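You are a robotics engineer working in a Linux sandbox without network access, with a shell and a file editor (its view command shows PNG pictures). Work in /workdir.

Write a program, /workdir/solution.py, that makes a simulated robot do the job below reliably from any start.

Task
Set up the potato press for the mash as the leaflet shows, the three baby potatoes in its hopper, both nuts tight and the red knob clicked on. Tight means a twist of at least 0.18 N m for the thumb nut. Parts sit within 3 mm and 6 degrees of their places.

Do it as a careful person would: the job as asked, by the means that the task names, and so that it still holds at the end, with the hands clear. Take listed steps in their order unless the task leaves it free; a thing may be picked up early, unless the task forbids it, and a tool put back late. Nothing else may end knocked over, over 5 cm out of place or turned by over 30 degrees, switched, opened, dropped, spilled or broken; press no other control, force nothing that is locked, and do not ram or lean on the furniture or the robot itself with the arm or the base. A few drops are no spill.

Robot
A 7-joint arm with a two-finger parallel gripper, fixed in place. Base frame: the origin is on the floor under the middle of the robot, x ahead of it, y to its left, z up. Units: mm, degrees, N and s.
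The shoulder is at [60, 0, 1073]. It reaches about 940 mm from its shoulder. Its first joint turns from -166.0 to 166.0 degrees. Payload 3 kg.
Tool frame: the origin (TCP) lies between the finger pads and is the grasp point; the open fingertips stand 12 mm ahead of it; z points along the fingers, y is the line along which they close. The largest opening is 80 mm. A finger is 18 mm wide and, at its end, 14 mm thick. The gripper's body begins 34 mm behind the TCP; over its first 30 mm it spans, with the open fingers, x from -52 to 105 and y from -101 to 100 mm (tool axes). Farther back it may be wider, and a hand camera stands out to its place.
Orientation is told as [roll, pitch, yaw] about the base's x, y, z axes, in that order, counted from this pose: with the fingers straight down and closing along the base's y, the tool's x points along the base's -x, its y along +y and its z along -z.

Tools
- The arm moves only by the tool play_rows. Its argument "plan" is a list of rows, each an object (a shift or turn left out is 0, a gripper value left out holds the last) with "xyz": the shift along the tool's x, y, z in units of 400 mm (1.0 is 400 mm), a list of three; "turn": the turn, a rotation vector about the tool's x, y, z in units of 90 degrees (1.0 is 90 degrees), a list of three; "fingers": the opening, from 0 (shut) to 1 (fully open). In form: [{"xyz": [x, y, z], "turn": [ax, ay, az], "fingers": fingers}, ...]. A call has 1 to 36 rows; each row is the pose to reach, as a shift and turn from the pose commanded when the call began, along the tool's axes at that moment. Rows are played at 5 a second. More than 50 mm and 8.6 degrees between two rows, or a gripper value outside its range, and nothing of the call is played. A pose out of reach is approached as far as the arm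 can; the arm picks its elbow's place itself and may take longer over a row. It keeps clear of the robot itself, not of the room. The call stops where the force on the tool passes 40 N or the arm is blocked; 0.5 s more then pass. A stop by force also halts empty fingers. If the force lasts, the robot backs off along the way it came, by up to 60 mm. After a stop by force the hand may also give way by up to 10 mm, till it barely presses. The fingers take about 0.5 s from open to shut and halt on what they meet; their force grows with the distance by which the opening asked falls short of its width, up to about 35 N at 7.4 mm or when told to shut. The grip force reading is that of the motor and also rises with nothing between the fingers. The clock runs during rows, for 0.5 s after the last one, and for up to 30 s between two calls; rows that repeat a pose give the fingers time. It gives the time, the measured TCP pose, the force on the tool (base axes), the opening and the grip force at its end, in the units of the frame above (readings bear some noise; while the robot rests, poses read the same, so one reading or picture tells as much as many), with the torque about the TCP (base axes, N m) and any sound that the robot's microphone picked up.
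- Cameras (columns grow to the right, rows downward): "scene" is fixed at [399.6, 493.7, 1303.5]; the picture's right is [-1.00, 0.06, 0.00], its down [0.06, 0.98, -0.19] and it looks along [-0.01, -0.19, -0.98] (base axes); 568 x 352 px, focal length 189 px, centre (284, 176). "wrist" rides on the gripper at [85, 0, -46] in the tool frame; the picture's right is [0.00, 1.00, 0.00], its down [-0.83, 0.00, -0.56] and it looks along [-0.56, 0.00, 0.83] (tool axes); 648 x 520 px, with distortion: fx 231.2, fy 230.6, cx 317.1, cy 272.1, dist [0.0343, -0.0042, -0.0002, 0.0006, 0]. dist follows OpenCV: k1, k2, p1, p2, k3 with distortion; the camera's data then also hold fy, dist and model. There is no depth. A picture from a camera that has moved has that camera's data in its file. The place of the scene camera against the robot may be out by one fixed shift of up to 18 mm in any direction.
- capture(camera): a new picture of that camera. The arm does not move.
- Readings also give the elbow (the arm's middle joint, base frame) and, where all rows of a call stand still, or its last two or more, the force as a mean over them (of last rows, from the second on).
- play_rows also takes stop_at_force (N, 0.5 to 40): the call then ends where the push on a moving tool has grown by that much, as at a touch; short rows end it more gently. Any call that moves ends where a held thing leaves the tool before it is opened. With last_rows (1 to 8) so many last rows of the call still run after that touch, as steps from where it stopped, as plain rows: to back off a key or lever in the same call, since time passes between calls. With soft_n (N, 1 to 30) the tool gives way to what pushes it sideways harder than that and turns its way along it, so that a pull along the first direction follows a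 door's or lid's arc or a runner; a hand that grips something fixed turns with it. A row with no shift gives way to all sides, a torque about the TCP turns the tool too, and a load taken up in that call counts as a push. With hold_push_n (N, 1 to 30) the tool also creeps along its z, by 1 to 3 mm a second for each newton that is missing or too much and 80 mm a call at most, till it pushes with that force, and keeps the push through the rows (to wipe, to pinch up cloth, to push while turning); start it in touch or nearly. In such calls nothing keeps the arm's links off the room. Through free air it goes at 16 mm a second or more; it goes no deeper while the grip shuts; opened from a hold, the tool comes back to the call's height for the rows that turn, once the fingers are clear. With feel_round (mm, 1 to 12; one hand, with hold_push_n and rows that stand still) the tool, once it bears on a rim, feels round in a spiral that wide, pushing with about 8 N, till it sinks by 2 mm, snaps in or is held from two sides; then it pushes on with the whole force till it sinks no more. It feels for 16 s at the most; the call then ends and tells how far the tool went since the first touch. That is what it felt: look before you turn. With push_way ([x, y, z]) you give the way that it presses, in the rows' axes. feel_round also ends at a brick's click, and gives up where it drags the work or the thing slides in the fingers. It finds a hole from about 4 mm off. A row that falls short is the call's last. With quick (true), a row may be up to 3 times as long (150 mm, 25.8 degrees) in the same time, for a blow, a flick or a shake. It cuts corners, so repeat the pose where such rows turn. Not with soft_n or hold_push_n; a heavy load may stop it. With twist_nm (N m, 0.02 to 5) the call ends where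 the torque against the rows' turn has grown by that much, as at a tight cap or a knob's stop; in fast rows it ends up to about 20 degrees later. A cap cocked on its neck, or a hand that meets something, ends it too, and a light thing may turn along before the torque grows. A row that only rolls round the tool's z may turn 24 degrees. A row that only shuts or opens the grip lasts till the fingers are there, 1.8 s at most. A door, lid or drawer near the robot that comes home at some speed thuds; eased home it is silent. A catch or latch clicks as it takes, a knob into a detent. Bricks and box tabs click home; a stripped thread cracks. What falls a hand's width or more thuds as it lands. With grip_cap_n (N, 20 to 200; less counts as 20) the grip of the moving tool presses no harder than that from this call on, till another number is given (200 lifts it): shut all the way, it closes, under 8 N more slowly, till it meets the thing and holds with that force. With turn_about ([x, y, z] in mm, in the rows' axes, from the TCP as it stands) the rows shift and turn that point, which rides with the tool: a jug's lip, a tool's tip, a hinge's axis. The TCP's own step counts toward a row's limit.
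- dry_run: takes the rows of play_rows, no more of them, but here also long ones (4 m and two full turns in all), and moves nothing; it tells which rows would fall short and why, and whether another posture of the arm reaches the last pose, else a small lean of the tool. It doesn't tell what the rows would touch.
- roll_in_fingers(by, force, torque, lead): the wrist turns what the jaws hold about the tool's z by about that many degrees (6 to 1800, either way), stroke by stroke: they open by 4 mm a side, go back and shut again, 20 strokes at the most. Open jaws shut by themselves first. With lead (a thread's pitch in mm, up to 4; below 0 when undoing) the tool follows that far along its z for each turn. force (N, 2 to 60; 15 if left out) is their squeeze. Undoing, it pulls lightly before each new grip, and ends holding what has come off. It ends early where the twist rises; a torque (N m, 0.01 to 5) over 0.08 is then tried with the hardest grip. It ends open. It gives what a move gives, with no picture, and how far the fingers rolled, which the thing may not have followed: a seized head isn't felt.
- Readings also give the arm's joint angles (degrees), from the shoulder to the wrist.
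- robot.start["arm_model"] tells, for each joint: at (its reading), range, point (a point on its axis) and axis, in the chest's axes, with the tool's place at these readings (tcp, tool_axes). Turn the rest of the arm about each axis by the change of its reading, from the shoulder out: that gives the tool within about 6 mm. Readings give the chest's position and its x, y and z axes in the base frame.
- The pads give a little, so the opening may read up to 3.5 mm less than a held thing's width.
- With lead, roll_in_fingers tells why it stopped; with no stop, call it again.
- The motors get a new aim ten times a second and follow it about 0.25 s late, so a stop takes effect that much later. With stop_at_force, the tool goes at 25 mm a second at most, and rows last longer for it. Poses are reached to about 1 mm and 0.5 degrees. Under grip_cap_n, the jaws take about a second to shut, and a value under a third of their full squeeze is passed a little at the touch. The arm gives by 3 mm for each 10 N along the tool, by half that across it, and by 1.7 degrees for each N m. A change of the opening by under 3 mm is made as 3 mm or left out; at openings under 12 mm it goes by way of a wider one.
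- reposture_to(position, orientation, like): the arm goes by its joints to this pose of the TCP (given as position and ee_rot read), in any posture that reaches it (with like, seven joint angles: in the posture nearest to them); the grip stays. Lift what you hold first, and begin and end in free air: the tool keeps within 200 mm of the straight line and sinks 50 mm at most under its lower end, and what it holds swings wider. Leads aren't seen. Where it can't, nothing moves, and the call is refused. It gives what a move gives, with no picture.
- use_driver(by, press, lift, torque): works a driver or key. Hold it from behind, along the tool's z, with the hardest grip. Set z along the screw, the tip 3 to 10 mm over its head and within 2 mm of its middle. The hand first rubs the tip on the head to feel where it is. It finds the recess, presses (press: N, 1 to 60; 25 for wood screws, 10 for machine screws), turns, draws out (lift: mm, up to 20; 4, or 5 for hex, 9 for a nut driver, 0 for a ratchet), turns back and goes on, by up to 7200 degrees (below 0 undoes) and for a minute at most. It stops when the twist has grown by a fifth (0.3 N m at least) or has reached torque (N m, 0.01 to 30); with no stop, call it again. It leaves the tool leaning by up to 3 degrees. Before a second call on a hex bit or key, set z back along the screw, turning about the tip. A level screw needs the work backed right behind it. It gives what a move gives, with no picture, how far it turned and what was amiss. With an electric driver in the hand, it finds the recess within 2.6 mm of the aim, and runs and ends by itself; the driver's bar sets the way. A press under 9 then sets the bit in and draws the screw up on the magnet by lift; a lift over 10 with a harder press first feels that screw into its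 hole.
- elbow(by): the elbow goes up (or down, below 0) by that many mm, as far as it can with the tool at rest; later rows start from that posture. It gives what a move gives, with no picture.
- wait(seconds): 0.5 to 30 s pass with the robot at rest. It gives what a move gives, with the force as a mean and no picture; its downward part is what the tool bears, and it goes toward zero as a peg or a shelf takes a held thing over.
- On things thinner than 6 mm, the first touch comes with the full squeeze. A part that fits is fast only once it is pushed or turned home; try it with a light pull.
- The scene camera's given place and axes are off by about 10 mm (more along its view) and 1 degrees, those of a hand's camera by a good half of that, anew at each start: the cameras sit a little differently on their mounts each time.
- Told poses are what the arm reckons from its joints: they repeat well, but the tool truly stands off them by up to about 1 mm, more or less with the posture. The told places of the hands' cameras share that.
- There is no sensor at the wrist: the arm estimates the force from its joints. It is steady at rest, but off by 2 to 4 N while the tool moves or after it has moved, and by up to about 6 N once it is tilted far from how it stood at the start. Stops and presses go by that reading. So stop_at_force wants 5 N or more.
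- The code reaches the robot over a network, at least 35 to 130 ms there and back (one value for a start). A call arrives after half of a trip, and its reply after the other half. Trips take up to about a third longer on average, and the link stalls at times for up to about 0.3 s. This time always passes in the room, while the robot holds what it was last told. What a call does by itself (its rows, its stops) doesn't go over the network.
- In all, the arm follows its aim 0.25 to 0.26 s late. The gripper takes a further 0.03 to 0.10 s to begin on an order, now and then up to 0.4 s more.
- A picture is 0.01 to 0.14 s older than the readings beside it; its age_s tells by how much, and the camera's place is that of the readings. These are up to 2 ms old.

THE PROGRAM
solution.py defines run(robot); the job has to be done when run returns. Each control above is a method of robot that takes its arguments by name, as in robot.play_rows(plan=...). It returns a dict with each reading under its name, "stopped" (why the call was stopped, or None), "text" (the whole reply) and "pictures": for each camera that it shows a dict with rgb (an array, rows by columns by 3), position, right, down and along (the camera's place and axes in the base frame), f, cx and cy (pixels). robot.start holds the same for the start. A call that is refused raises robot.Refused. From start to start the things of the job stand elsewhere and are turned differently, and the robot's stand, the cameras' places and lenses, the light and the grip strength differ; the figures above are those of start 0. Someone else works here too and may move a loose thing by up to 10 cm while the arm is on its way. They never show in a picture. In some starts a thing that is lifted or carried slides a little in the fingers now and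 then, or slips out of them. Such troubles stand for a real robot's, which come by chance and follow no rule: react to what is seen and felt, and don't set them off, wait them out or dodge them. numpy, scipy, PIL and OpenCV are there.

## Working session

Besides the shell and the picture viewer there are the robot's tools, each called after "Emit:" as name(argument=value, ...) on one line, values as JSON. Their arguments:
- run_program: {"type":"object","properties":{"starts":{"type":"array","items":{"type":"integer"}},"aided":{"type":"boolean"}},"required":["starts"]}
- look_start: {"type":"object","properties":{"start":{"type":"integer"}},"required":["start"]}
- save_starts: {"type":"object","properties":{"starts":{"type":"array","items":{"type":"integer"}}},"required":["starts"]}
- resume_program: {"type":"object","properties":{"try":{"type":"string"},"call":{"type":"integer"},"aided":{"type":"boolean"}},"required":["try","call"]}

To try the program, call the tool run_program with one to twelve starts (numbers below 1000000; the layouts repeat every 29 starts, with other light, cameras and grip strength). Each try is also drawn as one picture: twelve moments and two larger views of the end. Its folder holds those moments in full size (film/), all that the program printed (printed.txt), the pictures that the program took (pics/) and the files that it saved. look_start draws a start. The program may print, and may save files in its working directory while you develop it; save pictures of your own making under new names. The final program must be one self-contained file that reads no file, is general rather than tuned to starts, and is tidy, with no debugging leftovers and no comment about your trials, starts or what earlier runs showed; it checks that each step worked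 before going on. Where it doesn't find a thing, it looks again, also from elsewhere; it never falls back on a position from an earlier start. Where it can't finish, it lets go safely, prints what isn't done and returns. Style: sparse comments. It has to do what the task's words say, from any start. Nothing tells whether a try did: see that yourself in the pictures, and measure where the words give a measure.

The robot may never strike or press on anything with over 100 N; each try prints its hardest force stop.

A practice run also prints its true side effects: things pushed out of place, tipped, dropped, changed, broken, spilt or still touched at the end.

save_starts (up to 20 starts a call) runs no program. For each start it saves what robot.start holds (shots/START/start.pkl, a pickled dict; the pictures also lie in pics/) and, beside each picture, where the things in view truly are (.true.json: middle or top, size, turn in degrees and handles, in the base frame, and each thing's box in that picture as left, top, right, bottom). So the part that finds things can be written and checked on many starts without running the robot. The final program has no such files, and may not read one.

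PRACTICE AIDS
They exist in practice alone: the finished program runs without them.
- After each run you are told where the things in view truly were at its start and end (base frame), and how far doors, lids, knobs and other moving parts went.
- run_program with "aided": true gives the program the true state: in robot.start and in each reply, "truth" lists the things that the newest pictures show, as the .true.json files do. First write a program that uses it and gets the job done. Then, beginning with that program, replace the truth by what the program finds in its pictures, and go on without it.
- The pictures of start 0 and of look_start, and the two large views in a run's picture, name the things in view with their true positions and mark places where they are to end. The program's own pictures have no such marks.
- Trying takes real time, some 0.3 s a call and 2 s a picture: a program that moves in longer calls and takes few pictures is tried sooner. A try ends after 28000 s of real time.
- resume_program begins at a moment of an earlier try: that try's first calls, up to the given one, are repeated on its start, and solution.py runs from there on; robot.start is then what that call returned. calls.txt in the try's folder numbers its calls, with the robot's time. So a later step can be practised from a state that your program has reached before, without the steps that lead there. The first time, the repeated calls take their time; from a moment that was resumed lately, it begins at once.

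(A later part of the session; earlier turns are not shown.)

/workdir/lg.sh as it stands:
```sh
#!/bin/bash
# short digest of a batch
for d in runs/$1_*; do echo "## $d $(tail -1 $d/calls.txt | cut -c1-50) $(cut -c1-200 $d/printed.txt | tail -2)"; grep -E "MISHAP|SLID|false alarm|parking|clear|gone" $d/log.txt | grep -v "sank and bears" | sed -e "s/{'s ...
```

Emit:
run_program(starts=[88,91,94,95,96,97,98,99,100,103,104,105], aided=true)

```text
start 88: the program ran to its end; ended at 994 s after 444 calls; force stops 0; side effects: none; picture: runs/030_start88/film.png
truly, at the start (base frame, mm): catch bowl middle [224.0, 711.0, 815.0], turned -118.0 degrees; black spacer middle [451.0, 263.0, 820.0], turned 128.0 degrees; black spacer middle [438.0, 205.0, 820.0], turned -96.0 degrees; hopper cradle middle [663.0, 288.0, 797.0], turned -45.0 degrees; steel hopper middle [370.0, 575.0, 829.0], turned -45.0 degrees; ricing disc middle [97.0, 593.0, 804.0], turned -161.0 degrees; boiled baby potato middle [201.0, 491.0, 806.0], turned -47.0 degrees; boiled baby potato middle [286.0, 499.0, 806.0], turned 23.0 degrees; boiled baby potato middle [282.0, 436.0, 806.0], turned 92.0 degrees; plunger middle [827.0, 82.0, 826.0], turned -51.0 degrees; cross bar middle [581.0, 220.0, 798.0], turned -45.0 degrees; guide bush middle [568.0, 136.0, 801.0], turned -45.0 degrees; thumb nut middle [612.0, 92.0, 799.0], turned -45.0 degrees; thumb nut middle [711.0, -16.0, 787.0], turned 38.0 degrees; palm knob middle [795.0, 209.0, 805.0], turned -45.0 degrees
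truly, at the end (base frame, mm): catch bowl middle [458.0, 389.0, 829.0], turned -142.0 degrees; black spacer middle [512.0, 334.0, 834.0], turned 131.0 degrees; hopper cradle middle [458.0, 388.0, 867.0], turned -45.0 degrees; steel hopper middle [458.0, 388.0, 901.0], turned -51.0 degrees; plunger middle [459.0, 387.0, 956.0], turned -17.0 degrees; cross bar middle [458.0, 387.0, 955.0], turned -45.0 degrees; guide bush middle [459.0, 388.0, 960.0], turned -44.0 degrees; thumb nut middle [404.0, 441.0, 968.0], turned 15.0 degrees; thumb nut middle [512.0, 334.0, 968.0], turned 109.0 degrees; palm knob middle [459.0, 387.0, 1005.0], turned 0.0 degrees; press stand middle [458.0, 387.0, 881.0], turned -45.0 degrees; long pastry board middle [458.0, 388.0, 786.0], turned -45.0 degrees; measuring jug middle [728.0, 468.0, 833.0], turned -20.0 degrees

start 91: the program ran to its end; ended at 1060 s after 497 calls; force stops 0; side effects: none; picture: runs/030_start91/film.png
truly, at the start (base frame, mm): catch bowl middle [763.0, 295.0, 815.0], turned -90.0 degrees; black spacer middle [594.0, -129.0, 820.0], turned 145.0 degrees; black spacer middle [598.0, -245.0, 820.0], turned -90.0 degrees; hopper cradle middle [773.0, -265.0, 797.0], turned -90.0 degrees; steel hopper middle [768.0, 145.0, 829.0], turned -90.0 degrees; ricing disc middle [636.0, 349.0, 804.0], turned -173.0 degrees; boiled baby potato middle [590.0, 205.0, 806.0], turned -92.0 degrees; boiled baby potato middle [655.0, 151.0, 806.0], turned -22.0 degrees; boiled baby potato middle [607.0, 109.0, 806.0], turned 47.0 degrees; plunger middle [718.0, -521.0, 826.0], turned -78.0 degrees; cross bar middle [666.0, -255.0, 798.0], turned -90.0 degrees; guide bush middle [576.0, -182.0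, 801.0], turned 138.0 degrees; thumb nut middle [598.0, -368.0, 799.0], turned -90.0 degrees; thumb nut middle [598.0, -428.0, 799.0], turned -90.0 degrees; palm knob middle [600.0, -502.0, 793.0], turned -168.0 degrees; press stand middle [698.0, -50.0, 881.0], turned -90.0 degrees
truly, at the end (base frame, mm): catch bowl middle [699.0, -49.0, 829.0], turned -109.0 degrees; black spacer middle [698.0, 26.0, 834.0], turned 165.0 degrees; black spacer middle [698.0, -126.0, 834.0], turned -73.0 degrees; hopper cradle middle [699.0, -51.0, 867.0], turned -90.0 degrees; steel hopper middle [698.0, -50.0, 901.0], turned -100.0 degrees; plunger middle [699.0, -50.0, 956.0], turned -38.0 degrees; cross bar middle [698.0, -50.0, 955.0], turned -90.0 degrees; guide bush middle [699.0, -50.0, 960.0], turned -83.0 degrees; thumb nut middle [698.0, -126.0, 968.0], turned -15.0 degrees; thumb nut middle [698.0, 26.0, 968.0], turned -44.0 degrees; palm knob middle [699.0, -50.0, 1005.0], turned 155.0 degrees; press stand middle [698.0, -50.0, 881.0], turned -90.0 degrees; long pastry board middle [698.0, -50.0, 786.0], turned -90.0 degrees; measuring jug middle [946.0, -184.0, 833.0], turned -65.0 degrees; press leaflet middle [979.0, 163.0, 913.0], turned -92.0 degrees

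start 94: the program ran to its end; ended at 1093 s after 482 calls; force stops 0; side effects: none; picture: runs/030_start94/film.png
truly, at the start (base frame, mm): catch bowl middle [331.0, 748.0, 815.0], turned -45.0 degrees; black spacer middle [527.0, 291.0, 820.0], turned 62.0 degrees; black spacer middle [476.0, 334.0, 820.0], turned 130.0 degrees; hopper cradle middle [734.0, 360.0, 797.0], turned -45.0 degrees; steel hopper middle [440.0, 646.0, 829.0], turned -45.0 degrees; ricing disc middle [191.0, 695.0, 804.0], turned -25.0 degrees; boiled baby potato middle [272.0, 562.0, 806.0], turned -47.0 degrees; boiled baby potato middle [356.0, 570.0, 806.0], turned 23.0 degrees; boiled baby potato middle [352.0, 506.0, 806.0], turned 92.0 degrees; plunger middle [798.0, 211.0, 838.0], turned -45.0 degrees; cross bar middle [651.0, 291.0, 798.0], turned -45.0 degrees; guide bush middle [638.0, 207.0, 801.0], turned -45.0 degrees; thumb nut middle [745.0, 63.0, 787.0], turned 180.0 degrees; thumb nut middle [858.0, 145.0, 787.0], turned -161.0 degrees; palm knob middle [866.0, 280.0, 805.0], turned -45.0 degrees; press stand middle [529.0, 458.0, 881.0], turned -45.0 degrees
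truly, at the end (base frame, mm): catch bowl middle [528.0, 458.0, 829.0], turned -58.0 degrees; black spacer middle [582.0, 404.0, 834.0], turned 70.0 degrees; black spacer middle [475.0, 512.0, 834.0], turned 135.0 degrees; hopper cradle middle [529.0, 457.0, 867.0], turned -46.0 degrees; steel hopper middle [528.0, 458.0, 901.0], turned -40.0 degrees; plunger middle [528.0, 457.0, 956.0], turned -20.0 degrees; cross bar middle [528.0, 458.0, 955.0], turned -45.0 degrees; guide bush middle [528.0, 458.0, 960.0], turned -91.0 degrees; thumb nut middle [582.0, 404.0, 968.0], turned 154.0 degrees; thumb nut middle [475.0, 512.0, 968.0], turned -36.0 degrees; palm knob middle [528.0, 457.0, 1005.0], turned -20.0 degrees; press stand middle [528.0, 458.0, 881.0], turned -45.0 degrees; long pastry board middle [529.0, 458.0, 786.0], turned -45.0 degrees; measuring jug middle [798.0, 539.0, 833.0], turned -20.0 degrees

start 95: the program ran to its end; ended at 1024 s after 479 calls; force stops 0; side effects: none; picture: runs/030_start95/film.png
truly, at the start (base frame, mm): catch bowl middle [225.0, 783.0, 815.0], turned -45.0 degrees; black spacer middle [384.0, 351.0, 820.0], turned 131.0 degrees; black spacer middle [447.0, 272.0, 820.0], turned 150.0 degrees; hopper cradle middle [628.0, 395.0, 797.0], turned -45.0 degrees; steel hopper middle [334.0, 681.0, 829.0], turned -45.0 degrees; ricing disc middle [112.0, 692.0, 804.0], turned -45.0 degrees; boiled baby potato middle [166.0, 598.0, 806.0], turned -47.0 degrees; boiled baby potato middle [250.0, 605.0, 806.0], turned 23.0 degrees; boiled baby potato middle [246.0, 542.0, 806.0], turned 92.0 degrees; plunger middle [692.0, 246.0, 838.0], turned -45.0 degrees; cross bar middle [545.0, 326.0,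 798.0], turned -45.0 degrees; guide bush middle [443.0, 335.0, 801.0], turned 125.0 degrees; thumb nut middle [577.0, 198.0, 799.0], turned -45.0 degrees; thumb nut middle [669.0, 112.0, 787.0], turned -64.0 degrees; palm knob middle [760.0, 315.0, 805.0], turned -45.0 degrees; press stand middle [423.0, 494.0, 881.0], turned -45.0 degrees
truly, at the end (base frame, mm): catch bowl middle [424.0, 494.0, 829.0], turned -52.0 degrees; black spacer middle [477.0, 439.0, 834.0], turned 166.0 degrees; hopper cradle middle [424.0, 494.0, 867.0], turned -45.0 degrees; steel hopper middle [424.0, 494.0, 901.0], turned -51.0 degrees; plunger middle [425.0, 494.0, 956.0], turned -18.0 degrees; cross bar middle [423.0, 494.0, 955.0], turned -45.0 degrees; guide bush middle [424.0, 494.0, 960.0], turned 45.0 degrees; thumb nut middle [370.0, 547.0, 968.0], turned 17.0 degrees; thumb nut middle [477.0, 440.0, 968.0], turned -89.0 degrees; palm knob middle [425.0, 494.0, 1005.0], turned 11.0 degrees; press stand middle [423.0, 494.0, 881.0], turned -45.0 degrees; long pastry board middle [423.0, 494.0, 786.0], turned -45.0 degrees; measuring jug middle [692.0, 574.0, 833.0], turned -20.0 degrees; press leaflet middle [475.0, 870.0, 913.0], turned -55.0 degrees

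start 96: the program ran to its end; ended at 975 s after 437 calls; force stops 0; side effects: none; picture: runs/030_start96/film.png
truly, at the start (base frame, mm): catch bowl middle [232.0, 714.0, 815.0], turned -130.0 degrees; black spacer middle [505.0, 223.0, 820.0], turned 58.0 degrees; black spacer middle [439.0, 251.0, 820.0], turned 167.0 degrees; hopper cradle middle [663.0, 289.0, 797.0], turned -45.0 degrees; steel hopper middle [370.0, 575.0, 829.0], turned -45.0 degrees; ricing disc middle [124.0, 629.0, 804.0], turned 71.0 degrees; boiled baby potato middle [201.0, 492.0, 806.0], turned -47.0 degrees; boiled baby potato middle [285.0, 499.0, 806.0], turned 23.0 degrees; boiled baby potato middle [282.0, 436.0, 806.0], turned 92.0 degrees; plunger middle [727.0, 140.0, 838.0], turned -45.0 degrees; cross bar middle [580.0, 220.0, 798.0], turned -45.0 degrees; guide bush middle [568.0, 137.0, 801.0], turned -45.0 degrees; thumb nut middle [699.0, -29.0, 787.0], turned 136.0 degrees; thumb nut middle [750.0, 28.0, 787.0], turned 12.0 degrees; palm knob middle [814.0, 93.0, 793.0], turned -48.0 degrees; press stand middle [458.0, 388.0, 881.0], turned -45.0 degrees
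truly, at the end (base frame, mm): catch bowl middle [458.0, 387.0, 829.0], turned -155.0 degrees; black spacer middle [404.0, 441.0, 834.0], turned 82.0 degrees; black spacer middle [512.0, 333.0, 834.0], turned 171.0 degrees; hopper cradle middle [458.0, 387.0, 867.0], turned -45.0 degrees; steel hopper middle [458.0, 388.0, 901.0], turned -50.0 degrees; plunger middle [459.0, 387.0, 956.0], turned -20.0 degrees; cross bar middle [458.0, 387.0, 955.0], turned -45.0 degrees; guide bush middle [458.0, 387.0, 960.0], turned -30.0 degrees; thumb nut middle [511.0, 333.0, 968.0], turned -156.0 degrees; thumb nut middle [404.0, 441.0, 968.0], turned 52.0 degrees; palm knob middle [459.0, 387.0, 1005.0], turned 47.0 degrees; press stand middle [458.0, 387.0, 881.0], turned -45.0 degrees; long pastry board middle [458.0, 388.0, 786.0], turned -45.0 degrees; measuring jug middle [728.0, 468.0, 833.0], turned -20.0 degrees

start 97: the program ran to its end; ended at 1122 s after 525 calls; force stops 0; side effects: none; picture: runs/030_start97/film.png
truly, at the start (base frame, mm): catch bowl middle [225.0, 783.0, 815.0], turned -45.0 degrees; black spacer middle [432.0, 322.0, 820.0], turned -36.0 degrees; black spacer middle [490.0, 285.0, 820.0], turned -45.0 degrees; hopper cradle middle [628.0, 395.0, 797.0], turned -45.0 degrees; steel hopper middle [334.0, 681.0, 829.0], turned -45.0 degrees; ricing disc middle [93.0, 710.0, 804.0], turned 147.0 degrees; boiled baby potato middle [166.0, 598.0, 806.0], turned -47.0 degrees; boiled baby potato middle [250.0, 605.0, 806.0], turned 23.0 degrees; boiled baby potato middle [246.0, 542.0, 806.0], turned 92.0 degrees; plunger middle [692.0, 246.0, 838.0], turned -45.0 degrees; cross bar middle [545.0, 326.0, 798.0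], turned -45.0 degrees; guide bush middle [380.0, 345.0, 801.0], turned -123.0 degrees; thumb nut middle [710.0, 120.0, 787.0], turned 70.0 degrees; thumb nut middle [811.0, 223.0, 787.0], turned 29.0 degrees; palm knob middle [760.0, 315.0, 805.0], turned -45.0 degrees; press stand middle [423.0, 494.0, 881.0], turned -45.0 degrees
truly, at the end (base frame, mm): catch bowl middle [423.0, 494.0, 829.0], turned -69.0 degrees; black spacer middle [476.0, 440.0, 834.0], turned -31.0 degrees; hopper cradle middle [423.0, 494.0, 867.0], turned -45.0 degrees; steel hopper middle [423.0, 493.0, 901.0], turned -52.0 degrees; plunger middle [424.0, 494.0, 956.0], turned -20.0 degrees; cross bar middle [422.0, 493.0, 955.0], turned -45.0 degrees; guide bush middle [423.0, 494.0, 960.0], turned 161.0 degrees; thumb nut middle [476.0, 440.0, 968.0], turned 143.0 degrees; thumb nut middle [369.0, 547.0, 968.0], turned 102.0 degrees; palm knob middle [424.0, 495.0, 1005.0], turned 11.0 degrees; press stand middle [422.0, 493.0, 881.0], turned -45.0 degrees; long pastry board middle [423.0, 494.0, 786.0], turned -45.0 degrees; measuring jug middle [692.0, 574.0, 833.0], turned -20.0 degrees

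start 98: the program ran to its end; ended at 1012 s after 469 calls; force stops 0; side effects: none; picture: runs/030_start98/film.png
truly, at the start (base frame, mm): catch bowl middle [225.0, 642.0, 815.0], turned -45.0 degrees; black spacer middle [406.0, 173.0, 820.0], turned 104.0 degrees; black spacer middle [402.0, 227.0, 820.0], turned -19.0 degrees; hopper cradle middle [628.0, 253.0, 797.0], turned -45.0 degrees; steel hopper middle [334.0, 540.0, 829.0], turned -45.0 degrees; ricing disc middle [112.0, 550.0, 804.0], turned -45.0 degrees; boiled baby potato middle [166.0, 456.0, 806.0], turned -47.0 degrees; boiled baby potato middle [250.0, 463.0, 806.0], turned 23.0 degrees; boiled baby potato middle [246.0, 400.0, 806.0], turned 92.0 degrees; plunger middle [692.0, 105.0, 838.0], turned -45.0 degrees; cross bar middle [545.0, 185.0, 798.0], turned -45.0 degrees; guide bush middle [766.0, 30.0, 790.0], turned 134.0 degrees; thumb nut middle [639.0, -40.0, 790.0], turned -126.0 degrees; thumb nut middle [707.0, 1.0, 787.0], turned -100.0 degrees; palm knob middle [760.0, 173.0, 805.0], turned -45.0 degrees
truly, at the end (base frame, mm): catch bowl middle [423.0, 352.0, 829.0], turned -58.0 degrees; black spacer middle [370.0, 406.0, 834.0], turned 128.0 degrees; black spacer middle [476.0, 298.0, 834.0], turned -15.0 degrees; hopper cradle middle [423.0, 352.0, 867.0], turned 135.0 degrees; steel hopper middle [423.0, 353.0, 901.0], turned -50.0 degrees; plunger middle [423.0, 352.0, 956.0], turned -10.0 degrees; cross bar middle [423.0, 352.0, 955.0], turned -45.0 degrees; guide bush middle [423.0, 352.0, 960.0], turned 127.0 degrees; thumb nut middle [369.0, 406.0, 968.0], turned 17.0 degrees; thumb nut middle [476.0, 298.0, 968.0], turned -124.0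 degrees; palm knob middle [423.0, 352.0, 1005.0], turned 1.0 degrees; press stand middle [423.0, 352.0, 881.0], turned -45.0 degrees; long pastry board middle [423.0, 352.0, 786.0], turned -45.0 degrees; measuring jug middle [692.0, 433.0, 833.0], turned -20.0 degrees

start 99: the program ran to its end; ended at 1085 s after 497 calls; force stops 0; side effects: none; picture: runs/030_start99/film.png
truly, at the start (base frame, mm): catch bowl middle [295.0, 784.0, 815.0], turned -45.0 degrees; black spacer middle [450.0, 366.0, 820.0], turned 6.0 degrees; black spacer middle [520.0, 299.0, 820.0], turned 149.0 degrees; hopper cradle middle [698.0, 395.0, 797.0], turned -45.0 degrees; steel hopper middle [405.0, 681.0, 829.0], turned -45.0 degrees; ricing disc middle [143.0, 684.0, 804.0], turned -128.0 degrees; boiled baby potato middle [236.0, 598.0, 806.0], turned -47.0 degrees; boiled baby potato middle [321.0, 605.0, 806.0], turned 23.0 degrees; boiled baby potato middle [317.0, 542.0, 806.0], turned 92.0 degrees; plunger middle [762.0, 246.0, 838.0], turned -45.0 degrees; cross bar middle [616.0, 326.0, 798.0], turned -45.0 degrees; guide bush middle [603.0, 243.0, 801.0], turned -45.0 degrees; thumb nut middle [873.0, 227.0, 787.0], turned -107.0 degrees; thumb nut middle [757.0, 98.0, 787.0], turned 150.0 degrees; palm knob middle [797.0, 147.0, 793.0], turned 128.0 degrees
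truly, at the end (base frame, mm): catch bowl middle [494.0, 493.0, 829.0], turned -59.0 degrees; black spacer middle [547.0, 440.0, 834.0], turned 1.0 degrees; hopper cradle middle [494.0, 493.0, 867.0], turned -45.0 degrees; steel hopper middle [495.0, 493.0, 901.0], turned -39.0 degrees; plunger middle [494.0, 494.0, 956.0], turned -10.0 degrees; cross bar middle [493.0, 494.0, 955.0], turned -45.0 degrees; guide bush middle [494.0, 494.0, 960.0], turned -33.0 degrees; thumb nut middle [440.0, 547.0, 968.0], turned -11.0 degrees; thumb nut middle [547.0, 440.0, 968.0], turned -144.0 degrees; palm knob middle [494.0, 494.0, 1005.0], turned 123.0 degrees; press stand middle [493.0, 494.0, 881.0], turned -45.0 degrees; long pastry board middle [493.0, 494.0, 786.0], turned -45.0 degrees; measuring jug middle [763.0, 574.0, 833.0], turned -20.0 degrees; press leaflet middle [560.0, 850.0, 913.0], turned -53.0 degrees

start 100: the program ran to its end; ended at 987 s after 452 calls; force stops 0; side effects: none; picture: runs/030_start100/film.png
truly, at the start (base frame, mm): catch bowl middle [243.0, 783.0, 813.0], turned -145.0 degrees; black spacer middle [484.0, 233.0, 820.0], turned -122.0 degrees; black spacer middle [456.0, 285.0, 820.0], turned 12.0 degrees; hopper cradle middle [699.0, 324.0, 797.0], turned -45.0 degrees; steel hopper middle [405.0, 610.0, 829.0], turned -45.0 degrees; ricing disc middle [182.0, 621.0, 804.0], turned -45.0 degrees; boiled baby potato middle [237.0, 527.0, 806.0], turned -47.0 degrees; boiled baby potato middle [321.0, 534.0, 806.0], turned 23.0 degrees; boiled baby potato middle [317.0, 471.0, 806.0], turned 92.0 degrees; plunger middle [778.0, 37.0, 826.0], turned 60.0 degrees; cross bar middle [616.0, 255.0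, 798.0], turned -45.0 degrees; guide bush middle [603.0, 172.0, 801.0], turned -45.0 degrees; thumb nut middle [843.0, 99.0, 787.0], turned 168.0 degrees; thumb nut middle [690.0, 85.0, 799.0], turned -45.0 degrees; palm knob middle [831.0, 244.0, 805.0], turned -45.0 degrees; press stand middle [494.0, 423.0, 881.0], turned -45.0 degrees
truly, at the end (base frame, mm): catch bowl middle [493.0, 424.0, 829.0], turned 140.0 degrees; black spacer middle [439.0, 477.0, 834.0], turned -98.0 degrees; black spacer middle [547.0, 369.0, 834.0], turned 15.0 degrees; hopper cradle middle [493.0, 423.0, 867.0], turned -45.0 degrees; steel hopper middle [493.0, 422.0, 901.0], turned -51.0 degrees; plunger middle [494.0, 423.0, 956.0], turned 95.0 degrees; cross bar middle [493.0, 422.0, 955.0], turned -45.0 degrees; guide bush middle [494.0, 423.0, 960.0], turned -20.0 degrees; thumb nut middle [440.0, 476.0, 968.0], turned -121.0 degrees; thumb nut middle [547.0, 369.0, 968.0], turned 12.0 degrees; palm knob middle [494.0, 423.0, 1005.0], turned 0.0 degrees; press stand middle [493.0, 422.0, 881.0], turned -45.0 degrees; long pastry board middle [494.0, 423.0, 786.0], turned -45.0 degrees; measuring jug middle [763.0, 503.0, 833.0], turned -20.0 degrees

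start 103: the program ran to its end; ended at 1018 s after 477 calls; force stops 0; side effects: none; picture: runs/030_start103/film.png
truly, at the start (base frame, mm): catch bowl middle [270.0, 779.0, 815.0], turned -45.0 degrees; black spacer middle [555.0, 248.0, 820.0], turned 71.0 degrees; black spacer middle [731.0, 25.0, 808.0], turned -6.0 degrees; hopper cradle middle [699.0, 324.0, 797.0], turned -45.0 degrees; steel hopper middle [405.0, 610.0, 829.0], turned -45.0 degrees; ricing disc middle [182.0, 621.0, 804.0], turned -45.0 degrees; boiled baby potato middle [237.0, 527.0, 806.0], turned -47.0 degrees; boiled baby potato middle [321.0, 534.0, 806.0], turned 23.0 degrees; boiled baby potato middle [317.0, 471.0, 806.0], turned 92.0 degrees; plunger middle [762.0, 175.0, 838.0], turned -45.0 degrees; cross bar middle [616.0, 255.0, 798.0], turned -45.0 degrees; guide bush middle [484.0, 270.0, 801.0], turned -39.0 degrees; thumb nut middle [804.0, 77.0, 787.0], turned 123.0 degrees; thumb nut middle [690.0, 85.0, 799.0], turned -45.0 degrees; palm knob middle [831.0, 244.0, 805.0], turned -45.0 degrees; press stand middle [494.0, 423.0, 881.0], turned -45.0 degrees
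truly, at the end (base frame, mm): catch bowl middle [494.0, 423.0, 829.0], turned -74.0 degrees; black spacer middle [548.0, 369.0, 834.0], turned 73.0 degrees; black spacer middle [440.0, 477.0, 834.0], turned 39.0 degrees; hopper cradle middle [493.0, 422.0, 867.0], turned -45.0 degrees; steel hopper middle [493.0, 422.0, 901.0], turned -52.0 degrees; plunger middle [494.0, 423.0, 956.0], turned -20.0 degrees; cross bar middle [493.0, 423.0, 955.0], turned -45.0 degrees; guide bush middle [494.0, 423.0, 960.0], turned -20.0 degrees; thumb nut middle [547.0, 369.0, 968.0], turned -179.0 degrees; thumb nut middle [439.0, 476.0, 968.0], turned 20.0 degrees; palm knob middle [494.0, 423.0, 1005.0], turned -14.0 degrees; press stand middle [493.0, 423.0, 881.0], turned -45.0 degrees; long pastry board middle [493.0, 423.0, 786.0], turned -45.0 degrees; measuring jug middle [763.0, 503.0, 833.0], turned -20.0 degrees; press leaflet middle [529.0, 794.0, 913.0], turned -50.0 degrees

start 104: the program ran to its end; ended at 1039 s after 488 calls; force stops 0; side effects: none; picture: runs/030_start104/film.png
truly, at the start (base frame, mm): catch bowl middle [331.0, 748.0, 815.0], turned -45.0 degrees; black spacer middle [471.0, 315.0, 820.0], turned -135.0 degrees; black spacer middle [513.0, 337.0, 820.0], turned 92.0 degrees; hopper cradle middle [734.0, 359.0, 797.0], turned -45.0 degrees; steel hopper middle [441.0, 646.0, 829.0], turned -45.0 degrees; ricing disc middle [154.0, 686.0, 803.0], turned -76.0 degrees; boiled baby potato middle [272.0, 562.0, 806.0], turned -47.0 degrees; boiled baby potato middle [356.0, 569.0, 806.0], turned 23.0 degrees; boiled baby potato middle [352.0, 506.0, 806.0], turned 92.0 degrees; plunger middle [798.0, 211.0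, 838.0], turned -45.0 degrees; cross bar middle [651.0, 291.0, 798.0], turned -45.0 degrees; guide bush middle [639.0, 207.0, 801.0], turned -45.0 degrees; thumb nut middle [683.0, 163.0, 799.0], turned -45.0 degrees; thumb nut middle [737.0, 47.0, 787.0], turned 104.0 degrees; palm knob middle [818.0, 80.0, 793.0], turned -151.0 degrees
truly, at the end (base frame, mm): catch bowl middle [528.0, 457.0, 829.0], turned -57.0 degrees; black spacer middle [474.0, 511.0, 834.0], turned -124.0 degrees; black spacer middle [582.0, 403.0, 834.0], turned 106.0 degrees; hopper cradle middle [528.0, 457.0, 867.0], turned -45.0 degrees; steel hopper middle [528.0, 457.0, 901.0], turned -40.0 degrees; plunger middle [529.0, 458.0, 956.0], turned -20.0 degrees; cross bar middle [528.0, 457.0, 955.0], turned -45.0 degrees; guide bush middle [529.0, 458.0, 960.0], turned -105.0 degrees; thumb nut middle [582.0, 404.0, 968.0], turned 9.0 degrees; thumb nut middle [474.0, 511.0, 968.0], turned 97.0 degrees; palm knob middle [529.0, 459.0, 1005.0], turned -116.0 degrees; press stand middle [528.0, 457.0, 881.0], turned -45.0 degrees; long pastry board middle [529.0, 458.0, 786.0], turned -45.0 degrees; measuring jug middle [799.0, 539.0, 833.0], turned -20.0 degrees

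start 105: the program ran to its end; ended at 988 s after 425 calls; force stops 0; side effects: none; picture: runs/030_start105/film.png
truly, at the start (base frame, mm): catch bowl middle [238.0, 716.0, 815.0], turned -58.0 degrees; black spacer middle [438.0, 224.0, 820.0], turned -138.0 degrees; black spacer middle [525.0, 179.0, 820.0], turned -45.0 degrees; hopper cradle middle [663.0, 288.0, 797.0], turned -45.0 degrees; steel hopper middle [370.0, 575.0, 829.0], turned -45.0 degrees; ricing disc middle [146.0, 624.0, 804.0], turned -142.0 degrees; boiled baby potato middle [201.0, 491.0, 806.0], turned -47.0 degrees; boiled baby potato middle [286.0, 499.0, 806.0], turned 23.0 degrees; boiled baby potato middle [282.0, 436.0, 806.0], turned 92.0 degrees; plunger middle [727.0, 140.0, 838.0], turned -45.0 degrees; cross bar middle [581.0, 220.0, 798.0], turned -45.0 degrees; guide bush middle [692.0, -7.0, 790.0], turned 117.0 degrees; thumb nut middle [612.0, 92.0, 799.0], turned -45.0 degrees; thumb nut middle [754.0, 25.0, 787.0], turned -7.0 degrees; palm knob middle [795.0, 209.0, 805.0], turned -45.0 degrees; press stand middle [458.0, 387.0, 881.0], turned -45.0 degrees
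truly, at the end (base frame, mm): catch bowl middle [459.0, 388.0, 829.0], turned -91.0 degrees; black spacer middle [405.0, 441.0, 834.0], turned -124.0 degrees; black spacer middle [511.0, 334.0, 834.0], turned -32.0 degrees; hopper cradle middle [458.0, 387.0, 867.0], turned -46.0 degrees; steel hopper middle [459.0, 387.0, 901.0], turned -50.0 degrees; plunger middle [460.0, 388.0, 956.0], turned -20.0 degrees; cross bar middle [458.0, 387.0, 955.0], turned -45.0 degrees; guide bush middle [459.0, 388.0, 960.0], turned -115.0 degrees; thumb nut middle [405.0, 441.0, 968.0], turned 20.0 degrees; thumb nut middle [512.0, 333.0, 968.0], turned 44.0 degrees; palm knob middle [459.0, 388.0, 1005.0], turned 0.0 degrees; press stand middle [458.0, 387.0, 881.0], turned -45.0 degrees; long pastry board middle [458.0, 388.0, 786.0], turned -45.0 degrees; measuring jug middle [728.0, 468.0, 833.0], turned -20.0 degrees; press leaflet middle [511.0, 723.0, 913.0], turned -44.0 degrees
```

```bash
cd /workdir; ./lg.sh 030 100 6 | cut -c1-110; grep -h -E "tighten" runs/030_*/log.txt | sed -e 's/  */ /g' -e 's/\. / /g' | cut -c1-130; grep -h -E "knob [0-9]+ .*snap" runs/030_*/log.txt | cut -c1-70 | awk '{print $3}' | tr '\n' ' '; grep -h -E "knob [45]0" runs/030_*/log.txt | cut -c1-150
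```

```text
## runs/030_start100 452 987.4 s play_rows 
## runs/030_start103 477 1018.0 s play_rows 
[31] in hand 15 [31] 61 [31] SLID [31] 61 [31] [-0.3 -0.8 3. ] [-1.4 -1.2 -0.6] 13.7 [31] ERR [ 1.7 
[69] MISHAP the fingers missed the nut at [ 377.6 -100.5 15.3] 
[74] gone nut
## runs/030_start104 488 1039.0 s play_rows 
## runs/030_start105 425 987.6 s play_rows 
## runs/030_start88 444 994.0 s play_rows 
[69] parking nut [160. -60. 0.] 0.0
## runs/030_start91 497 1059.8 s play_rows 
[20] MISHAP stopped in row 6: the held thing left the tool; the commanded pose is now the measured o
[80] MISHAP stopped in row 10: the held thing left the tool; the commanded pose is now the measured 
[85] gone knob
## runs/030_start94 482 1093.0 s play_rows 
[45] false alarm 34.0 2.2
[71] parking nut [-200. 20. -0.] 0.0
## runs/030_start95 479 1024.0 s play_rows 
[15] in hand 17 [15] 51 [15] SLID [15] 54 [15] [1.3 1.2 2. ] [ 0.8 -2.6 2.9] 3.1 [15] ERR [-1. -1.1 
[70] parking nut [240. -20. -0.] 0.0
## runs/030_start96 437 974.5 s play_rows 
[15] in hand 34 [15] 66 [15] SLID [15] 68 [15] [2.4 0.6 0.5] [ 0.4 -0.1 2.7] 3.1 [15] ERR [-0.2 -0.7
## runs/030_start97 525 1121.7 s play_rows 
[14] MISHAP stopped in row 5: the held thing left the tool; the commanded pose is now the measured o
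[19] gone bowl
[22] in hand 33 [22] 41 [22] 49 [22] SLID [22] [-1.9 -0.4 1.6] [ 0.6 -0.9 0. ] 4.2 [22] ERR [ 0.6 -2
## runs/030_start98 469 1011.6 s play_rows 
[70] parking nut [-360. -80. -0.] 0.0
## runs/030_start99 497 1084.8 s play_rows 
[25] MISHAP stopped in row 4: the held thing left the tool; the commanded pose is now the measured o
[30] gone spacer
[77] parking nut [240. 80. -0.] 0.0
[66] tighten -3 [ 3 16 10 30 31 23 25 44 42.] 
[70] tighten -5 [22 28 12 5 10 7 1 8 13 27 17 13 13 13 31 32 19 46 41.] 
[67] tighten 12 [31 27 14 10 -1 0 17 30 30 41 24 39.] 
[77] tighten 13 [ 7 4 9 20 28 45 20 31 34 41.] 
[66] tighten 2 [ 1 6 -7 10 17 35 33 41 60.] 
[70] tighten 3 [26 20 25 21 12 15 30 38 31 25 16 35 29 27 16 26 20 5 17 9 13 17 6 11 11 19 17 29 32 31.] 
[70] tighten -4 [21 29 49 54 40 36.] 
[66] tighten 2 [25 34 41 30 20 39.] 
[70] tighten 4 [10 29 26 25 32 28 26 41 26 39.] 
[66] tighten 2 [28 31 29 29 34 45.] 
[74] tighten 2 [ 8 2 12 6 18 20 17 26 35 36 43 43.] 
[73] tighten 6 [30 29 42 35 34 16.] 
[77] tighten 20 [22 24 8 10 8 14 22 31 28 24 31 26 18 38 42 36.] 
[68] tighten 11 [26 34 16 24 16 30 22 34 26 47 21.] 
[76] tighten 12 [-1 8 30 29 35 18 34 44.] 
[67] tighten -5 [26 16 12 10 18 20 34 36 22 26 32 8 32 44 30 46.] 
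[75] tighten -5 [38 36 29 29 28 13 5 13 7 4 16 45 51 52 41.] 
[66] tighten 11 [29 19 23 21 26 6 0 -1 21 29 31 26 30 37 33.] 
[70] tighten 11 [35 29 8 8 24 38 39 34 40.] 
[74] tighten -16 [36 32 30 20 38 45.] 
[78] tighten -6 [30 27 12 15 10 5 15 26 31 31 16 18 26 38 18 21 14 23 21 19 12 14 10 -1 11 25 20 39 32 32.] 
[78] tighten -4 [ 3 15 19 22 35 14 13 16 23 14 9 4 5 -5 14 27 38 40 29 22 28.] 
[67] tighten -10 [18 6 -8 8 19 11 20 15 23 40 34 42 47.] 
[75] tighten -17 [19 14 -8 -8 11 33 23 26 36 38 35.] 
[74] tighten 2 [26 31 23 16 -5 12 24 26 30 37 35 43.] 
[82] tighten 1 [23 22 25 13 12 11 21 27 40 41 30 34.] 
20 20 20 25 25 20 20 30 20 20 25 25 
```

View /workdir/runs/030_start97/film.png

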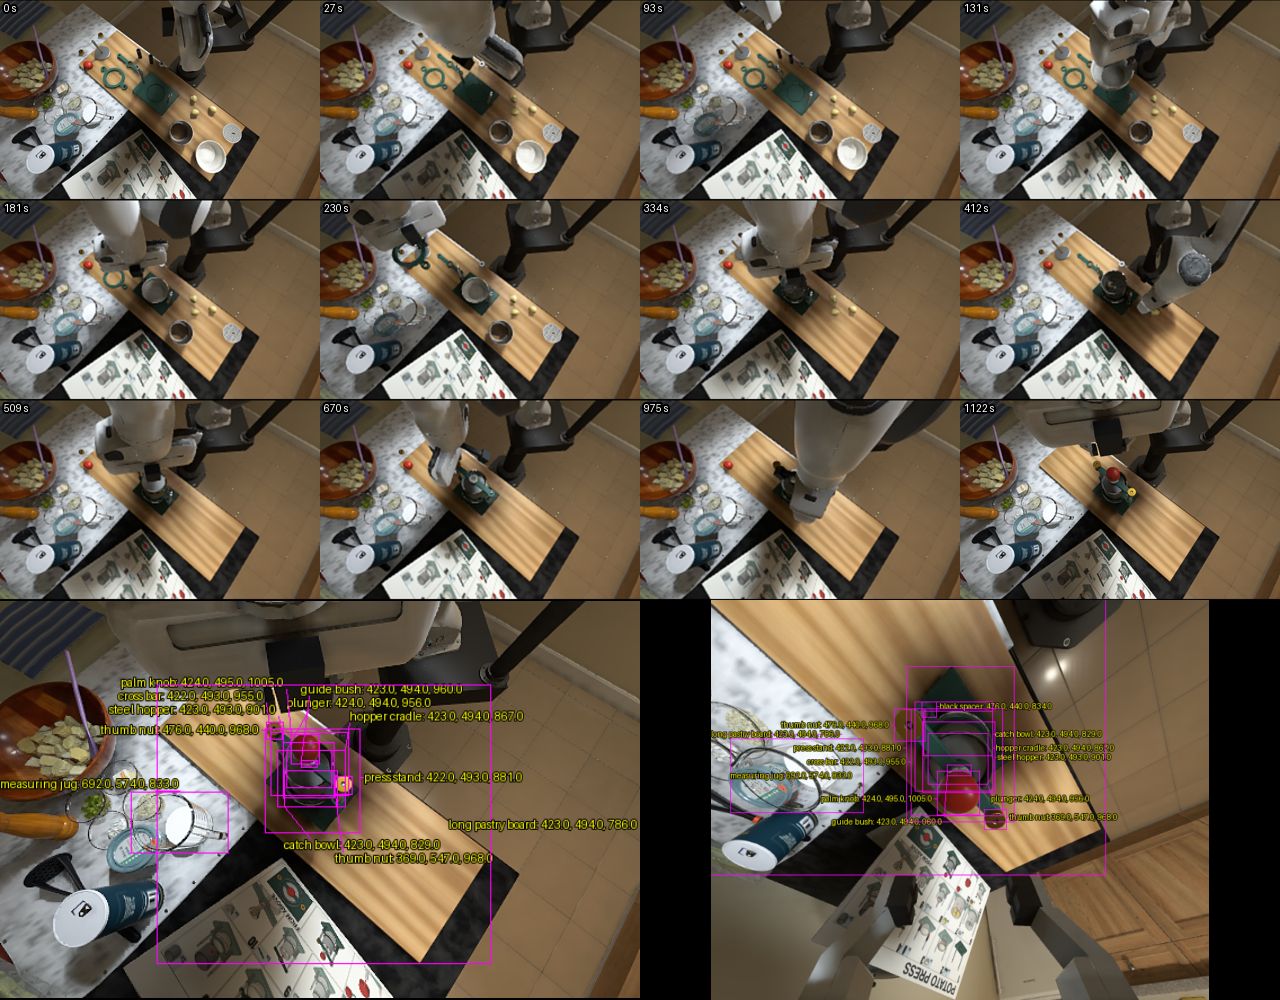

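```bash
cd /workdir && for d in runs/030_*; do grep -E "=====|left the tool|missed|relook|found|gone|pick" $d/log.txt | awk -v d=$d '/pick/{p=$0; next} /=====/{k=$3} /left the tool|missed/{match($0,/at \[[^]]*\]/); print d,k,substr($0,RSTART,RLENGTH),substr(p,1,40); n=3; next} n>0 && !/=====/{print "     ",substr($0,1,100); n--; if(/relook/) n=0}'; done; grep -h "\] seat " runs/030_*/log.txt | awk '{print $3}' | sort -n | head -12 | tr '\n' ' '; echo; grep -h "potato in hopper" runs/030_*/log.txt | awk '{print $5}' | sort -n | tr '\n' ' '; echo; grep -h "\] plunger" runs/030_*/log.txt | cut -c1-90; grep -h "closed" runs/030_*/log.txt | awk '$4<12 {print $3"/"$4}' | tr '\n' ' '
```

```text
runs/030_start103 nut at [ 377.6 -100.5   15.3] [68] pick [377.5 -99.9   7. ] lean 0.0 c
      [74] gone nut
      [74] found nut 67 [362.1 -32.1   6.9] 0.0 ERR [ 0.5 -1.5 -0.7] t0
      [75] relook 71 [-0.1 -0.4  0.1] ERR [ 0.6 -1.1 -0.8] t0
runs/030_start91 spacer at [ 194.5 -100.4   97.8] [18] pick [194.9 -99.8  28. ] lean 0.0 c
      [26] relook 44 [-0.8 -0.1  0.1] ERR [ 0.9  0.5 -0.5] t0
runs/030_start91 knob at [101.7 -22.3 243.8] [78] pick [452.1 -98.    1.2] lean 0.0 c
      [85] gone knob
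      [85] found knob 83 [149.7 -33.3  13.3] 0.0 ERR [ 0.5 -0.4 -0.8] t0
      [86] relook 85 [-0.8  0.2 -0.1] ERR [ 1.3 -0.5 -0.7] t0
runs/030_start97 bowl at [-350.     8.1   91.2] [12] pick [-344.5   64.    23.4] lean 11
      [19] gone bowl
      [19] found bowl 72 [-342.6   50.6   23.4] 0.0 ERR [ 2.   1.5 -1.4] t0
      [20] relook 71 [-0.1 -0.  -0.1] ERR [ 2.1  1.6 -1.3] t0
runs/030_start99 spacer at [ 155.7 -119.   201.6] [23] pick [ 156.  -118.6   27.9] lean 0.
      [30] gone spacer
      [30] found spacer 73 [ 153.6 -120.7   28. ] 0.0 ERR [0.2 0.3 0.1] t0
      [31] relook 73 [0.  0.4 0. ] ERR [ 0.2 -0.   0. ] t0
at 17 17 18 18 18 22 22 23 23 24 28 
0 0 1 1 2 2 2 2 2 2 2 3 3 3 3 3 4 4 5 5 5 6 7 7 19 19 21 23 23 23 25 25 26 27 27 27 27 27 27 27 28 28 28 28 28 29 29 29 29 30 30 30 31 31 31 31 32 34 34 34 34 35 37 37 38 38 39 40 40 40 41 42 42 42 42 43 43 44 44 45 45 46 46 47 47 47 48 48 49 49 51 51 55 55 55 59 
[53] plunger 58 [  0.4   0.3 208.6] 0.4 ERR [-0.6  0.2  0.9] t0
[54] plunger 59 [  0.2   0.1 208.7] 0.3 ERR [ 1.3 -0.4  0.5] t0
[53] plunger 62 [ -0.3  -0.6 209.2] 0.3 ERR [-0.1  0.2  0.1] t0
[53] plunger 61 [  0.5  -0.  209.1] 0.2 ERR [0.5 0.2 1.1] t0
[53] plunger 58 [  0.5  -0.7 209.3] 0.2 ERR [0.1 0.3 1. ] t0
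[60] plunger 58 [ -0.1  -0.3 208.9] 0.2 ERR [ 0.6 -0.   0.5] t0
[55] plunger 62 [  0.4  -0.6 209. ] 0.5 ERR [0.5 0.3 1.3] t0
[54] plunger 60 [  0.1   0.  208.6] 0.1 ERR [-0.6  0.   1.6] t0
[53] plunger 61 [  0.3  -0.1 208.7] 0.1 ERR [0.  0.7 1.1] t0
[61] plunger 60 [  0.5  -0.5 208.4] 0.2 ERR [1.2 0.1 0.5] t0
[54] plunger 57 [ -0.1   1.  208.4] 0.3 ERR [ 0.1 -1.6  0.1] t0
[61] plunger 63 [  0.3  -0.7 208.8] 0.0 ERR [-0.6  1.1  1.2] t0
30.6/2.3 32.5/4.0 32.2/4.2 30.4/3.2 33.5/4.3 30.8/4.8 30.8/1.9 34.1/2.6 31.5/2.3 34.3/2.2 30.4/5.0 31.5/4.7 30.4/4.2 32.5/4.2 32.9/2.2 34.2/2.1 31.2/2.7 33.1/2.7 34.0/2.9 27.6/5.2 32.4/2.6 31.6/4.8 30.6/2.7 31.3/4.4 34.3/2.0 30.4/3.1 32.8/1.9 30.8/2.6 32.8/2.0 33.9/2.1 34.1/2.1 31.7/2.3 31.9/2.4 30.8/2.4 31.9/2.3 34.2/2.1 
```

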